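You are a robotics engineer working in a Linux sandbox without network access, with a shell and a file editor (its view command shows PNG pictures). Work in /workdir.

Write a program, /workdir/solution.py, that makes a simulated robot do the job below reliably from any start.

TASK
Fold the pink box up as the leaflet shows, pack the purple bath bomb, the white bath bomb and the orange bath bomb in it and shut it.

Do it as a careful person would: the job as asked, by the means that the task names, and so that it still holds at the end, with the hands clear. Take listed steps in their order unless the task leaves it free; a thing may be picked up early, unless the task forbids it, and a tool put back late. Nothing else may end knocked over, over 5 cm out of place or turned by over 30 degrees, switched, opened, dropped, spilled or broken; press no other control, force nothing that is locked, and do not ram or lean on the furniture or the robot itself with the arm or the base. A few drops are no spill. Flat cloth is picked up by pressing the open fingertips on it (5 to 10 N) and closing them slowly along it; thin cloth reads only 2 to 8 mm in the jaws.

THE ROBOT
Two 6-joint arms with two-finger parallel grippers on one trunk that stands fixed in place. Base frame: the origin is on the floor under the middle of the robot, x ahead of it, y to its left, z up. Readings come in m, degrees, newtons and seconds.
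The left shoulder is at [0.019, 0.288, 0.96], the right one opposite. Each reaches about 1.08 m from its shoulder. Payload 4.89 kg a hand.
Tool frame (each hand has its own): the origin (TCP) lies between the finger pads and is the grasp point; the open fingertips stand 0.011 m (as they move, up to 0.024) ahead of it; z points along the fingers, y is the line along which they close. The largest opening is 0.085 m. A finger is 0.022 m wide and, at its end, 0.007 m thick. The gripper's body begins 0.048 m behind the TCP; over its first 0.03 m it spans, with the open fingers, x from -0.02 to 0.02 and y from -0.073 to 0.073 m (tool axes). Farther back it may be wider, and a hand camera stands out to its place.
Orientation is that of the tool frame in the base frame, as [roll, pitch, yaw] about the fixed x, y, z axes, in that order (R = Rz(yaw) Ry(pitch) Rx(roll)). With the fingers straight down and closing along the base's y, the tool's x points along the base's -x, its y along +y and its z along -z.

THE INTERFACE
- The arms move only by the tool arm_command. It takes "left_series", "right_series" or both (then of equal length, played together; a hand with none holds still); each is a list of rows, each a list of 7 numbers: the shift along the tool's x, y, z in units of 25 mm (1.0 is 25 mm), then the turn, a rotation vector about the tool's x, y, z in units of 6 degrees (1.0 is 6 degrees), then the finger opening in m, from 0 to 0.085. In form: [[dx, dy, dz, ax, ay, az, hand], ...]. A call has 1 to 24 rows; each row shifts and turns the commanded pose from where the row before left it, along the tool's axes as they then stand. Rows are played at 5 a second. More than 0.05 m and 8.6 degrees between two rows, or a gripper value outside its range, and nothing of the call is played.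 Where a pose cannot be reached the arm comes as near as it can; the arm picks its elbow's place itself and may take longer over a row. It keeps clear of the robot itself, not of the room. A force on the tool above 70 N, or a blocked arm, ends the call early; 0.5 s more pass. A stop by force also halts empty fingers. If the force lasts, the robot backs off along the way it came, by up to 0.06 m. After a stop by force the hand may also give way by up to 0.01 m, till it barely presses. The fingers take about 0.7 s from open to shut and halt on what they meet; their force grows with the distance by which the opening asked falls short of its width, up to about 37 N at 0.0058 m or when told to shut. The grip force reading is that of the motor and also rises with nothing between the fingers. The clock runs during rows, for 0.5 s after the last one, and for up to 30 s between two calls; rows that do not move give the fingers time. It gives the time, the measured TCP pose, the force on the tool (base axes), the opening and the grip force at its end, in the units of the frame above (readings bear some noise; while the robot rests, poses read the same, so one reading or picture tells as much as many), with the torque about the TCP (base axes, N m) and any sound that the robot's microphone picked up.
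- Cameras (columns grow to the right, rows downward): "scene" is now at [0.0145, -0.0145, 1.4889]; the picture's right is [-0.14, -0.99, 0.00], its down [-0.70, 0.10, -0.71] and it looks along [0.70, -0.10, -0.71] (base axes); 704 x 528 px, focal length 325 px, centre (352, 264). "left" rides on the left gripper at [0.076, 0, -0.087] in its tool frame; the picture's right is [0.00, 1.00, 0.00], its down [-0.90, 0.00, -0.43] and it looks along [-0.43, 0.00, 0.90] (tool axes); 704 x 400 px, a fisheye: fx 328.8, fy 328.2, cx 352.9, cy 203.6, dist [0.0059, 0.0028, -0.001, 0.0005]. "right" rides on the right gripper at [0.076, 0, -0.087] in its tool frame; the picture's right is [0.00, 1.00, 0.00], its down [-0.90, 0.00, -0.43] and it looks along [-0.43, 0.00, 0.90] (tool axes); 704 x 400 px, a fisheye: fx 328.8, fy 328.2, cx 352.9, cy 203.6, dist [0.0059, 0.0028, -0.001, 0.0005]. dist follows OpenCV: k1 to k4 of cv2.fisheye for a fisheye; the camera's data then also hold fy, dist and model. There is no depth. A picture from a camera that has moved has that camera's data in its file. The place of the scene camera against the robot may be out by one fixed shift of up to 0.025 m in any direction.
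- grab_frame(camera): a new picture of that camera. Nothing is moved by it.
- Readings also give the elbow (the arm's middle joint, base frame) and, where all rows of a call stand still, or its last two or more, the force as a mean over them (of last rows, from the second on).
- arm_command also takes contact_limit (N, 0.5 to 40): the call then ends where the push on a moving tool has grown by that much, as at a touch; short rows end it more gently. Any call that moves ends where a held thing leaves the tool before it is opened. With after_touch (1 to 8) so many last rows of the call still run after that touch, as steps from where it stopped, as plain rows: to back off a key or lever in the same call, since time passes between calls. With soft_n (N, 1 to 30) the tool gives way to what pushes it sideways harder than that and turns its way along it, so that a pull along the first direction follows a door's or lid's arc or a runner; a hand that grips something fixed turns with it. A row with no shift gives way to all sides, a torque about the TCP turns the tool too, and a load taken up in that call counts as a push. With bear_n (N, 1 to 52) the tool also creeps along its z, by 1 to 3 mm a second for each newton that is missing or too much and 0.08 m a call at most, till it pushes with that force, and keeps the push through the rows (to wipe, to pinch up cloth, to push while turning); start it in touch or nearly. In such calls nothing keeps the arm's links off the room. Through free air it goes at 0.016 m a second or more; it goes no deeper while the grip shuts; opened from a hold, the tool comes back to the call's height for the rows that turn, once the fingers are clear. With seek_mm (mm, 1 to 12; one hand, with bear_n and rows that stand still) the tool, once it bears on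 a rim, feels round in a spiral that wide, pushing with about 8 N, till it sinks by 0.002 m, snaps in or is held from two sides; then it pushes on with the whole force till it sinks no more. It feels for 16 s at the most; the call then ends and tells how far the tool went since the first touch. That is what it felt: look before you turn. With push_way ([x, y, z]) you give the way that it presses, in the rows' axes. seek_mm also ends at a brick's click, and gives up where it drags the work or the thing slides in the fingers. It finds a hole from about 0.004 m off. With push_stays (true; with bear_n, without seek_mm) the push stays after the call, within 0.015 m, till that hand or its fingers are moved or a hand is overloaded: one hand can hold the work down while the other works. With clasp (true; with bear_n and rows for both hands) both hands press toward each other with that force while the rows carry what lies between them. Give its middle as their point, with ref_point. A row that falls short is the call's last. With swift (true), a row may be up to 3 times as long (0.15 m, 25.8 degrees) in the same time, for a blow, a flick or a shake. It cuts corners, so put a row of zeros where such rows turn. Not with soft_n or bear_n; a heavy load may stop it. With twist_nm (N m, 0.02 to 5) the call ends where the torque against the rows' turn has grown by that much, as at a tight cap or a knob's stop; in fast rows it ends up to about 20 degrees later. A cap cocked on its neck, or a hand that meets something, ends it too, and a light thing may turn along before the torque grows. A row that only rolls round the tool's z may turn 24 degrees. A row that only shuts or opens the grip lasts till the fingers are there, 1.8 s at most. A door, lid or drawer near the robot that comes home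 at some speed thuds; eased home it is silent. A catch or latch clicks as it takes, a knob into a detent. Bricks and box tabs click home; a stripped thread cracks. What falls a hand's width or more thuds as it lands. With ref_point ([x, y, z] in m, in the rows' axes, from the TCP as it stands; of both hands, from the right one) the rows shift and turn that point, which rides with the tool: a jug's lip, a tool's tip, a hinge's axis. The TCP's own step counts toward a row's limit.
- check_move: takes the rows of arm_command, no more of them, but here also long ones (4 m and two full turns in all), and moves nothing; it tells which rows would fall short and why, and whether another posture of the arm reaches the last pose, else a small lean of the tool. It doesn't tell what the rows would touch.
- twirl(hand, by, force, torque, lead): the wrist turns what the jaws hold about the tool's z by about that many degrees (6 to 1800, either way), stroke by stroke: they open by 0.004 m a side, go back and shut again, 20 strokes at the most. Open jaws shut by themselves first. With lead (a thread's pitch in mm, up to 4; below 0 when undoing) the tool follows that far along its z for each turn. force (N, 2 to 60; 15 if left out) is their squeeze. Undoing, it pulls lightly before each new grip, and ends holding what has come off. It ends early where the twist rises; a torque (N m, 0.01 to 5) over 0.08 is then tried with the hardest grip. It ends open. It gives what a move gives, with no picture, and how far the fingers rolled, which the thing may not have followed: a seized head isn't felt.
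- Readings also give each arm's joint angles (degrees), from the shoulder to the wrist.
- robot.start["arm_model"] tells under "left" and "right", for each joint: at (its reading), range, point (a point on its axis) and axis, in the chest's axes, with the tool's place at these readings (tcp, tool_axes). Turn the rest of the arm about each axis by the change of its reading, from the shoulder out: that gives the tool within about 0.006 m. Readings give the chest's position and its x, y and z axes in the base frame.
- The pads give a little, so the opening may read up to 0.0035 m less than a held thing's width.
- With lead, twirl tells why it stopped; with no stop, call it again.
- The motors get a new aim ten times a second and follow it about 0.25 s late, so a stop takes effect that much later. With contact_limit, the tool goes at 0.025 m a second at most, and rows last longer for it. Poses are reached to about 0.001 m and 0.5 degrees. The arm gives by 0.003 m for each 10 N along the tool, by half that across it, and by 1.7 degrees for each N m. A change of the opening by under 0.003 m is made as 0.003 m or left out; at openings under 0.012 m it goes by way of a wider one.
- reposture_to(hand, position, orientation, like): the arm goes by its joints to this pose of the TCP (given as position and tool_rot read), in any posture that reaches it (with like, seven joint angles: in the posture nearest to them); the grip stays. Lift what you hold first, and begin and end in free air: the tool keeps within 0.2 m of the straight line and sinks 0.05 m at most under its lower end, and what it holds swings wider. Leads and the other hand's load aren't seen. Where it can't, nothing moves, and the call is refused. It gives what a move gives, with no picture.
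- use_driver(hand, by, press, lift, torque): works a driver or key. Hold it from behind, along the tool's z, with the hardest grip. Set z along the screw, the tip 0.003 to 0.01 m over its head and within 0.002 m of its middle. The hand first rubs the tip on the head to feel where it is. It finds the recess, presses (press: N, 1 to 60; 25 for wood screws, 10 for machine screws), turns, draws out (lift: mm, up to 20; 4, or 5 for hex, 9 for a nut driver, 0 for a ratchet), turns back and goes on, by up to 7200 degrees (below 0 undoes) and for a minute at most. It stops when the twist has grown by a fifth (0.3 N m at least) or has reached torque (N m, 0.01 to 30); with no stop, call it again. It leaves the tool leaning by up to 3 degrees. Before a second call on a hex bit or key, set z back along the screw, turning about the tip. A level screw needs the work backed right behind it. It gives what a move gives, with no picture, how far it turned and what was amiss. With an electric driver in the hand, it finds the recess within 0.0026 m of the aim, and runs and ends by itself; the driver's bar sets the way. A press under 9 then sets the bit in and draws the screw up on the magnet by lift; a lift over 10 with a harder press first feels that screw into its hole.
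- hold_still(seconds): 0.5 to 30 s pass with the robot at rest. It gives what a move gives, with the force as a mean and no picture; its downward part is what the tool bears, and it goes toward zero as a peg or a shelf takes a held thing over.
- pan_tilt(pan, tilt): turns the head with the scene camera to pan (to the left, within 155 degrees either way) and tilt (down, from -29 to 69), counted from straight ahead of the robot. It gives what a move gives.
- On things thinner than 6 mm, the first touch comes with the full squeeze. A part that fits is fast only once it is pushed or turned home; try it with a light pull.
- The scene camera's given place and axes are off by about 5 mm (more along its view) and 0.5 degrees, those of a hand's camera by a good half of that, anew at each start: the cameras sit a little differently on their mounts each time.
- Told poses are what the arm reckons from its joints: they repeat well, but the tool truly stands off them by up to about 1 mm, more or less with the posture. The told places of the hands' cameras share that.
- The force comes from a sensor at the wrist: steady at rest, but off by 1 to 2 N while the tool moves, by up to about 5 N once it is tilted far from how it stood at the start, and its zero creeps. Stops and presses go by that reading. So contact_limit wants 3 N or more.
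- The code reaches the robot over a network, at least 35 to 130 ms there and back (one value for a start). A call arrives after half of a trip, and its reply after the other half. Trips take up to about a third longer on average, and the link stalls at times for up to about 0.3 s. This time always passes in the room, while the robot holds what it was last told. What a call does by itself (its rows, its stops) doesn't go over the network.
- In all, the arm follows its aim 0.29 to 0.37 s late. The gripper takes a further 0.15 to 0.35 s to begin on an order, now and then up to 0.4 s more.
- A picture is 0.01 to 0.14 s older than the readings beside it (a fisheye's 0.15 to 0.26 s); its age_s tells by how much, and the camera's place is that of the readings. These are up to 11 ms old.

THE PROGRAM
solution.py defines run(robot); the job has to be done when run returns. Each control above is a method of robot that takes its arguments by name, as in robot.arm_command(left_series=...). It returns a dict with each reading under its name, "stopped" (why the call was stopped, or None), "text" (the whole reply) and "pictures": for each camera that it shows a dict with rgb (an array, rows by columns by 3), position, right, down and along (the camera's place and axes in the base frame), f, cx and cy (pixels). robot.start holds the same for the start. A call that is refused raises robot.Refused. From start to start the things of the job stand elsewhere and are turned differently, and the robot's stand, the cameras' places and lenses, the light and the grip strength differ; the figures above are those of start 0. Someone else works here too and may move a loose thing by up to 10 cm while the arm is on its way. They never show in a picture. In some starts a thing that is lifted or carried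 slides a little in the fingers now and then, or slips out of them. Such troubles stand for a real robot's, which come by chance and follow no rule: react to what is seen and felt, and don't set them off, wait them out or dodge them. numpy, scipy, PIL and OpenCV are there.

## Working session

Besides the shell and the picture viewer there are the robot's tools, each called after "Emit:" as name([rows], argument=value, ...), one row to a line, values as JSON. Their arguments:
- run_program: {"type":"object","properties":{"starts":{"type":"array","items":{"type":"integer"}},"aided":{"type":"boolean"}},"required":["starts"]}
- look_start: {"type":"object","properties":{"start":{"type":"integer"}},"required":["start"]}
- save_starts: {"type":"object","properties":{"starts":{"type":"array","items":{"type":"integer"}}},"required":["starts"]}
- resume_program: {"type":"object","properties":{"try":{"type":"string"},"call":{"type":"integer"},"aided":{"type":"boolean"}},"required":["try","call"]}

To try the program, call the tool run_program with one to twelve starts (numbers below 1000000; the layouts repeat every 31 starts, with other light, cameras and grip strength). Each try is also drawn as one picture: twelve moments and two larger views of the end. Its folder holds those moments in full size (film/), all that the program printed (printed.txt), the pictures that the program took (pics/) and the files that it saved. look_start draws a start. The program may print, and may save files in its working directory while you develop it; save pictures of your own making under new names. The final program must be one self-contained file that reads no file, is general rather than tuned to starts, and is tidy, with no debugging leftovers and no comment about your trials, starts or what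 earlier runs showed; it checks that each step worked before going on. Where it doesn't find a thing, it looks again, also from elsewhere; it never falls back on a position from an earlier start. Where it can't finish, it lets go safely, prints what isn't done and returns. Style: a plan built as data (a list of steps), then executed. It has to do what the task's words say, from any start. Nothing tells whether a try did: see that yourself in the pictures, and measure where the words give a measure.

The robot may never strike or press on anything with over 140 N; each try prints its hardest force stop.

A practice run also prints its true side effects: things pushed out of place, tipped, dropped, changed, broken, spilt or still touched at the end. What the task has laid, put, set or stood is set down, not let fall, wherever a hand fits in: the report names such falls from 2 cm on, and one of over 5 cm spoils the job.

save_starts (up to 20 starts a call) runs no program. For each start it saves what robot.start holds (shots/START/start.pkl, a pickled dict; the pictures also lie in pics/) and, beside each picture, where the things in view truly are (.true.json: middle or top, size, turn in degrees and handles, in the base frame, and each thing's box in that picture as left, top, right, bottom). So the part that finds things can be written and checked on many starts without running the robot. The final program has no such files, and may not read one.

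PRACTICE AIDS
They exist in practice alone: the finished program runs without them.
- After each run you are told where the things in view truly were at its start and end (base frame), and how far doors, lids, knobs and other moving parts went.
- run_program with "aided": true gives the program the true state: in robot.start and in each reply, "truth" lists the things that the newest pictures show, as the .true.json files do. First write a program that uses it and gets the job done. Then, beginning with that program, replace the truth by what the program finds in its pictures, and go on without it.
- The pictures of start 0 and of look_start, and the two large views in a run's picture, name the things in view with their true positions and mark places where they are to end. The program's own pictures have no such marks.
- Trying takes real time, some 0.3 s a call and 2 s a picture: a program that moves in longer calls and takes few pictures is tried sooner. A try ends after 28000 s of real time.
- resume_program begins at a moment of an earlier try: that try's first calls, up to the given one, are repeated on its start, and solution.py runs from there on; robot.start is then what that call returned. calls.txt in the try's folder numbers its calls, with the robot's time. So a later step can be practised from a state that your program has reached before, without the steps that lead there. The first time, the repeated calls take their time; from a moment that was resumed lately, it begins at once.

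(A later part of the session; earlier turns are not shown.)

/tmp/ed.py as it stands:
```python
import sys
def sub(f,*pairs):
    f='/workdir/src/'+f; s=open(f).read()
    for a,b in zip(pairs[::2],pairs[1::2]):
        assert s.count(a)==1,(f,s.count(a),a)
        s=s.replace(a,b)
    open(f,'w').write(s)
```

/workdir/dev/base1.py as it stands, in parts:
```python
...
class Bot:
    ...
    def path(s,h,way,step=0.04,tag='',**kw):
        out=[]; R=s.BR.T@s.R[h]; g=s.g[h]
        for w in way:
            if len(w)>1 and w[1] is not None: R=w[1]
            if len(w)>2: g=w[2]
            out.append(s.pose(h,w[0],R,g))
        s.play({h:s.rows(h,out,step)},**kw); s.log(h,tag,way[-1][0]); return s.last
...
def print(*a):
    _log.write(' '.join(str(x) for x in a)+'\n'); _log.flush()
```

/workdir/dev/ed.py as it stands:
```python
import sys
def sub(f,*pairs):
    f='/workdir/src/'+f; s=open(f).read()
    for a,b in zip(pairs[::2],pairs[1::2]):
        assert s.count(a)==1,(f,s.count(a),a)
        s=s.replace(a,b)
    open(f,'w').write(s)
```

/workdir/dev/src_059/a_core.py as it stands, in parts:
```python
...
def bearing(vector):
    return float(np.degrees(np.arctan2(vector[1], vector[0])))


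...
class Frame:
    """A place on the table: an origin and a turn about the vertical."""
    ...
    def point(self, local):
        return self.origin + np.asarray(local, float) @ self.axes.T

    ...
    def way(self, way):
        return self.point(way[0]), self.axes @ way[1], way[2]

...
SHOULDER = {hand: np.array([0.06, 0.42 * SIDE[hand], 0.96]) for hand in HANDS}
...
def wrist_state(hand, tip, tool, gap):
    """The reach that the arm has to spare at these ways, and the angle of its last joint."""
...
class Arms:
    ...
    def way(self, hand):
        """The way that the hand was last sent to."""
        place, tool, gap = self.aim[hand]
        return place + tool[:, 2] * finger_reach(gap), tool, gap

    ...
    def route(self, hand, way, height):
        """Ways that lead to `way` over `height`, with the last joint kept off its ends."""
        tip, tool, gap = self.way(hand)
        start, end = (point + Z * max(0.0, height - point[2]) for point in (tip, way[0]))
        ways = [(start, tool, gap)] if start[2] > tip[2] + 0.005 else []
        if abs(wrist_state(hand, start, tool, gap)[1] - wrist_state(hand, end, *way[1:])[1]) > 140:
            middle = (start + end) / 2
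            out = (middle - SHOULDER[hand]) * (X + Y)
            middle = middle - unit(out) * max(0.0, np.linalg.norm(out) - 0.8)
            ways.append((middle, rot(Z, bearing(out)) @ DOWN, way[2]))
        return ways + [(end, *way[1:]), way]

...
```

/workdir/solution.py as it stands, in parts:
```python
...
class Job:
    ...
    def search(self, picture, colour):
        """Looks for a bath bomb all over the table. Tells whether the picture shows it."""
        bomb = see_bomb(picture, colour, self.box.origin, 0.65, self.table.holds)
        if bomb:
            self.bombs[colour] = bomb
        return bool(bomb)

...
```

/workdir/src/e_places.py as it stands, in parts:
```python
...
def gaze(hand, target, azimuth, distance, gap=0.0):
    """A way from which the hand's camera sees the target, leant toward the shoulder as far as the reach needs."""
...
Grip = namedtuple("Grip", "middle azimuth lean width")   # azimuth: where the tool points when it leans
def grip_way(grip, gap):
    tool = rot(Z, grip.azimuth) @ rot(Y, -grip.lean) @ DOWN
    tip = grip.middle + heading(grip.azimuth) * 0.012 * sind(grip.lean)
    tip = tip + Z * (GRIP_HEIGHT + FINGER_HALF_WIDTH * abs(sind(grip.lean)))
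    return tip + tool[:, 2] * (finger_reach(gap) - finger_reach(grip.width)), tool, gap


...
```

```bash
cd /workdir && python3 - <<'E'
exec(open('/workdir/dev/ed.py').read())
sub('a_core.py',
'''        """Ways that lead to `way` over `height`, with the last joint kept off its ends."""''',
'''        """Ways that lead to `way` over `height`, within the arm's reach and with its last joint off its ends."""''',
'''        if abs(wrist_state(hand, start, tool, gap)[1] - wrist_state(hand, end, *way[1:])[1]) > 140:
''','''        shares = np.linspace(0, 1, 9)[:, None]
        turns = Rotation.from_rotvec(shares * Rotation.from_matrix(tool.T @ way[1]).as_rotvec()).as_matrix()
        reach, roll = wrist_state(hand, start + shares * (end - start), tool @ turns, way[2])
        if reach[1:-1].min() < min(0.004, reach[0], reach[-1]) or abs(roll[0] - roll[-1]) > 140:
''')
E
./lg 066_start102 220 240 | cut -c1-130 | grep -v "see \|bombs"; ./build resume=066_start102:211 stop=15
```

```text
#### /workdir/runs/066_start102
== 14 pack the orange bath bomb (call 220, real 687s)
  221 573s travel<park l[-159.3 258.3 313.7] F[-0.2 0.2 -0.4] g0
  222 577s view<find r[211.5 -109.6 113.6] F[-1.1 -0.6 -1.0] g0
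  224 579s view<find r[208.7 -109.7 113.7] F[-1.2 -0.9 -0.8] g0
 * pick orange az70 lean28 w44
  226 581s travel<pick r[226.1 -97.8 40.7] F[-0.6 -0.5 -0.3] g54
  227 583s pick<set_aside r[225.2 -98.8 10.9] F[-0.2 -0.3 -0.1] g54
  228 586s pick<set_aside r[225.6 -98.2 9.5] F[-0.1 -0.7 -0.2] g44
 * carry to [134.8 -203.6 0.0] az65
  229 588s carry<set_aside r[136.9 -198.6 48.1] F[-0.2 0.3 -1.1] g44
  230 591s touch_down<set_down l[-159.9 258.1 313.6] F[0.1 -0.5 -0.3] g0 r[137.7 -198.4 9.4] F[-0.4 -1.3 1.0] g44  TOUCH2r
  231 593s set_down<set_aside r[136.1 -199.1 11.2] F[-0.4 -0.7 -0.2] g53
  232 594s set_down<set_aside r[136.3 -199.3 40.8] F[-0.6 -0.4 -1.2] g53
  233 598s view<find r[146.9 -198.4 114.6] F[-0.6 -0.7 0.1] g0
 * pick orange az80 lean0 w42
  235 600s travel<pick r[134.2 -201.5 35.6] F[-0.9 -0.1 -0.5] g53
  236 602s pick<put_in r[133.7 -201.4 5.9] F[-0.6 0.0 0.1] g53
  237 605s pick<put_in r[133.6 -201.3 4.5] F[-0.5 -0.2 0.1] g43
 * carry to [-39.0 -15.0 2.8] az0
  238 608s carry<bring r[84.9 -148.4 42.4] F[-0.3 -0.4 -1.1] g43
  239 611s carry<bring r[-38.9 -15.1 72.8] F[-0.4 -0.5 -1.1] g43
 * carry to [-39.0 -15.0 2.8] az0
1925 lines 233435 bytes
```

Emit:
resume_program(try="066_start102", call=211, aided=true)

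```text
start 102: the program ran to its end; ended at 609 s after 25 calls; force stops 0; side effects: none; picture: runs/067_start102/film.png
truly, at the start (base frame, m): pink box middle [0.763, 0.135, 0.741], turned -2.0 degrees; purple bath bomb middle [0.791, -0.183, 0.75], turned -126.0 degrees; pink box inside top [0.763, 0.137, 0.743], turned -2.0 degrees; white bath bomb middle [0.922, -0.153, 0.751], turned 119.0 degrees; orange bath bomb middle [0.956, 0.01, 0.75], turned 85.0 degrees; pink box left back ear middle [0.66, 0.251, 0.741], turned to 0.0 degrees (shut 90.0, open 0.0); pink box left lid wing middle [0.675, 0.362, 0.741], turned to 0.0 degrees (shut 90.0, open 0.0); pink box back wall middle [0.767, 0.248, 0.741], turned to -0.0 degrees (shut 90.0, open 0.0); pink box lid middle [0.771, 0.354, 0.741], turned to 0.0 degrees (shut 90.0, open 0.0); pink box left side middle [0.656, 0.14, 0.741], turned to -0.0 degrees (shut 90.0, open 0.0); pink box lid flap middle [0.776, 0.457, 0.741], turned to 0.0 degrees (shut 90.0, open 0.0); pink box right back ear middle [0.874, 0.243, 0.741], turned to 0.0 degrees (shut 90.0, open 0.0); pink box right lid wing middle [0.868, 0.354, 0.741], turned to 0.0 degrees (shut 90.0, open 0.0); pink box right side middle [0.87, 0.131, 0.741], turned to -0.0 degrees (shut 90.0, open 0.0); pink box left front ear middle [0.651, 0.027, 0.741], turned to -0.0 degrees (shut 90.0, open 0.0); pink box front wall middle [0.758, 0.023, 0.741], turned to -0.0 degrees (shut 90.0, open 0.0)
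truly, at the end (base frame, m): pink box middle [0.728, 0.107, 0.741], turned 1.0 degrees; purple bath bomb middle [0.767, 0.107, 0.753], turned -64.0 degrees; pink box inside top [0.728, 0.109, 0.743], turned 1.0 degrees; white bath bomb middle [0.727, 0.165, 0.754], turned -149.0 degrees; orange bath bomb middle [0.689, 0.093, 0.753], turned 3.0 degrees; pink box wall top middle [0.73, 0.024, 0.793], turned to 81.8 degrees (shut 90.0, open 0.0); pink box left side middle [0.646, 0.105, 0.767], turned to 90.1 degrees (shut 90.0, open 0.0); pink box right side middle [0.809, 0.109, 0.767], turned to 90.1 degrees (shut 90.0, open 0.0); pink box inner wall middle [0.729, 0.027, 0.768], turned to 97.3 degrees (shut 90.0, open 0.0); pink box left back ear middle [0.673, 0.19, 0.767], turned to 88.6 degrees (shut 90.0, open 0.0); pink box right back ear middle [0.779, 0.193, 0.767], turned to 86.7 degrees (shut 90.0, open 0.0); pink box front wall middle [0.73, 0.02, 0.767], turned to 89.5 degrees (shut 90.0, open 0.0); pink box left front ear middle [0.677, 0.022, 0.767], turned to 89.6 degrees (shut 90.0, open 0.0); pink box right front ear middle [0.782, 0.025, 0.767], turned to 89.6 degrees (shut 90.0, open 0.0); pink box back wall middle [0.725, 0.219, 0.742], turned to 0.0 degrees (shut 90.0, open 0.0); pink box right lid wing middle [0.799, 0.331, 0.761], turned to 92.0 degrees (shut 90.0, open 0.0)
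truly, parts that move: pink box left back ear turns from 90 (shut) to 0 (open) degrees: 0 at the start, -45.7 to 152.6 on the way, 88.6 at the end; pink box left lid wing turns from 90 (shut) to 0 (open) degrees: 0 at the start, 0 to 95.4 on the way, 47.3 at the end; pink box back wall turns from 90 (shut) to 0 (open) degrees: -0 at the start, -1.5 to 0.4 on the way, 0 at the end; pink box lid turns from 90 (shut) to 0 (open) degrees: 0 at the start, -0.4 to 0.3 on the way, -0 at the end; pink box left side turns from 90 (shut) to 0 (open) degrees: -0 at the start, -0 to 151.1 on the way, 90.1 at the end; pink box lid flap turns from 90 (shut) to 0 (open) degrees: 0 at the start, 0 to 165.9 on the way, 99.4 at the end; pink box right back ear turns from 90 (shut) to 0 (open) degrees: 0 at the start, -27.9 to 149.7 on the way, 86.7 at the end; pink box right lid wing turns from 90 (shut) to 0 (open) degrees: 0 at the start, 0 to 154.3 on the way, 92 at the end
```

```bash
cd /workdir && ./lg 067_start102 211 240 | cut -c1-130 | grep -v "see \|bombs" | head -12; python3 - <<'E'
import glob,re
# how the route check judges the move that fell short
import sys; sys.path.insert(0,'/workdir/dev')
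code=''.join(open(f).read() for f in sorted(glob.glob('/workdir/src/[a-y]_*.py'))); exec(code)
box=Frame(0.727,0.107,0.7393,1.5)
near=box.point((0.224,-0.105,0)); out=bearing(near-SHOULDER['right'])
v=gaze('right',near,out,0.23)
w=grip_way(Grip(near,260,-38,0.042),0.053)
start=v[0]; end=np.array([*w[0][:2],0.7393+0.075])
shares=np.linspace(0,1,9)[:,None]
turns=Rotation.from_rotvec(shares*Rotation.from_matrix(v[1].T@w[1]).as_rotvec()).as_matrix()
print(wrist_state('right',start+shares*(end-start),v[1]@turns,w[2]))
E
```

```text
#### /workdir/runs/067_start102
== 14 pack the orange bath bomb (call 211, real 576s)
  212 557s view<find r[209.4 -113.4 114.2] F[-1.2 0.1 -0.6] g0 ns:90 fs:90 nw:47 nbe:89 nfe:90 fbe:87 ffe:90 FW:90 wt:82 iw:97
  214 559s view<find r[208.2 -110.9 114.3] F[-1.2 -0.4 -0.1] g0
 * pick orange az260 lean-38 w41
  216 564s travel<pick r[225.3 -98.4 42.8] F[-0.4 -0.5 -0.3] g53
  217 566s pick<set_aside r[225.1 -98.5 11.7] F[-1.5 -0.7 -0.8] g53
  218 569s pick<set_aside r[225.3 -97.5 10.7] F[-1.4 -0.6 -0.9] g43
 * carry to [134.7 -203.6 0.0] az255
  219 571s carry<set_aside r[136.2 -196.1 49.3] F[-0.4 -0.8 -0.8] g43
  220 574s touch_down<set_down l[-160.1 256.5 312.4] F[0.2 -0.0 -0.1] g0 r[136.6 -195.7 10.9] F[0.1 -1.1 -0.4] g43  TOUCH2r
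  221 576s set_down<set_aside r[136.3 -197.1 12.1] F[-0.5 -0.9 -1.0] g52
(array([ 0.02883086,  0.01164145, -0.002293  , -0.01186265, -0.01634931,
       -0.0154946 , -0.00955323,  0.00065665,  0.0137427 ]), array([ -8.1887241 ,   6.79762459,  21.39378963,  35.75552046,
        50.1184484 ,  64.77825356,  80.0668229 ,  96.31064077,
       113.74908058]))
```

```bash
cd /workdir && ls v | head -50; ls runs/066_start103/pics | head -20
```

```text
041_start2.png
041_start5.png
all0.png
all1.png
blank.png
leaf.png
leaf2.png
m.png
map0.png
map1.png
o.png
o2.png
rect.png
t0.png
t1.png
000_left.json
000_left.png
000_right.json
000_right.png
000_scene.json
000_scene.png
002_scene.json
002_scene.png
004_left.json
004_left.png
007_left.json
007_left.png
011_left.json
011_left.png
019_right.json
019_right.png
021_right.json
021_right.png
024_right.json
024_right.png
```

View /workdir/v/leaf2.png

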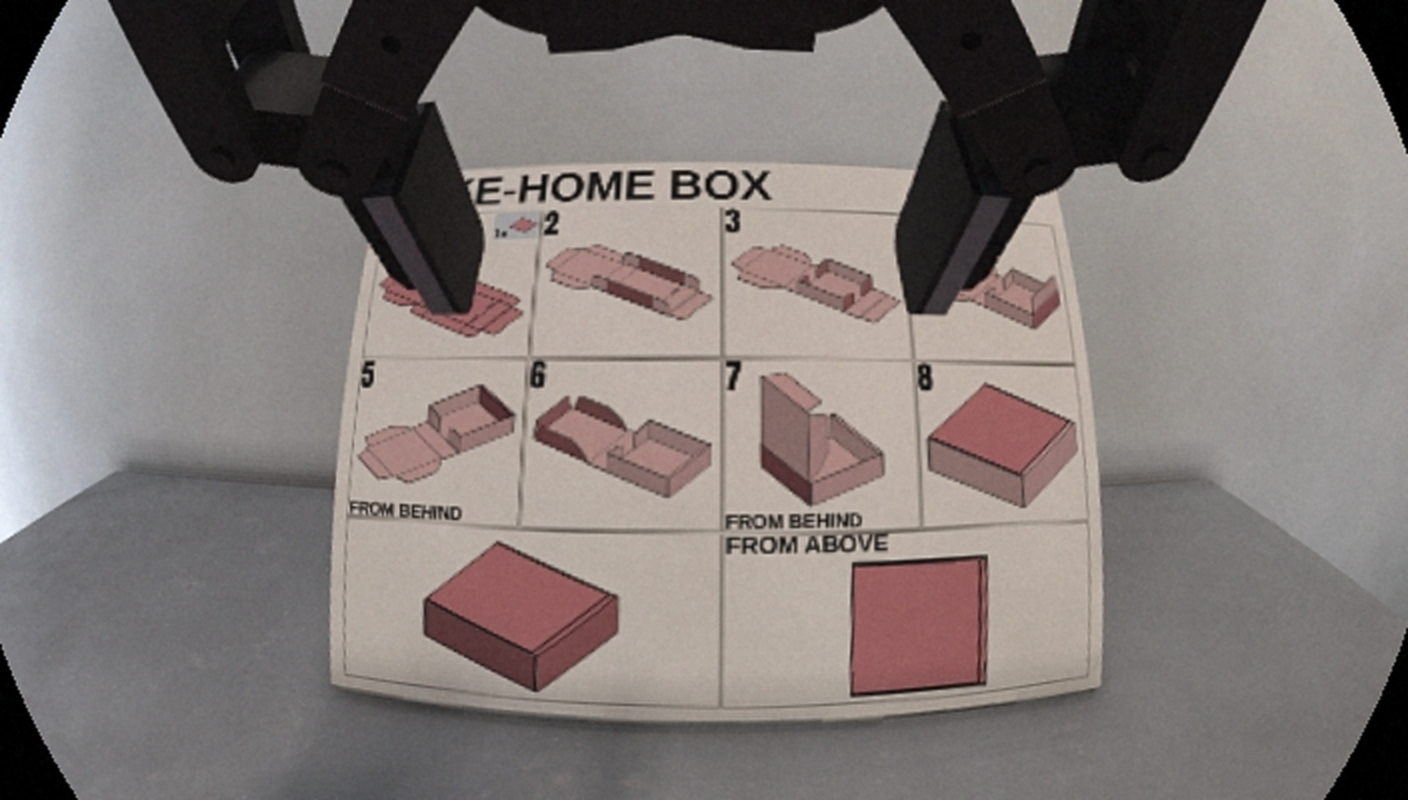

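```bash
cd /workdir && cp -r src dev/src_067 && ./build final && awk 'length>120{print FILENAME": "FNR": "length}' solution.py; python3 - <<'E'
import ast,re,collections
src=open('/workdir/solution.py').read(); tree=ast.parse(src)
words=collections.Counter(re.findall(r'[A-Za-z_]\w*',src))
names=set()
for n in ast.walk(tree):
    if isinstance(n,(ast.FunctionDef,ast.ClassDef)): names.add(n.name)
    elif isinstance(n,ast.Name) and isinstance(n.ctx,ast.Store): names.add(n.id)
    elif isinstance(n,ast.Attribute) and isinstance(n.ctx,ast.Store): names.add(n.attr)
print('used once:',[n for n in names if words[n]<2])
print([w for w in ('open','pickle','truth','imwrite','DEV','print','time') if re.search(r'\b'+w+r'\b\s*[(.\[]',src)])
E
grep -n "print(\|truth\|start [0-9]" solution.py; md5sum solution.py
```

```text
1783 lines 90334 bytes
used once: ['run']
['open', 'print']
1776:            print(f"Stopped: {trouble}. Not done: {', '.join(rest.title for rest in PLAN[index:])}.")
1779:        print("The box is folded, packed and shut.")
1783:        print(f"The hands could not be taken fully clear: {error}.")
3e6e46aa6e17d547029b4cbc17833ae8  solution.py
```

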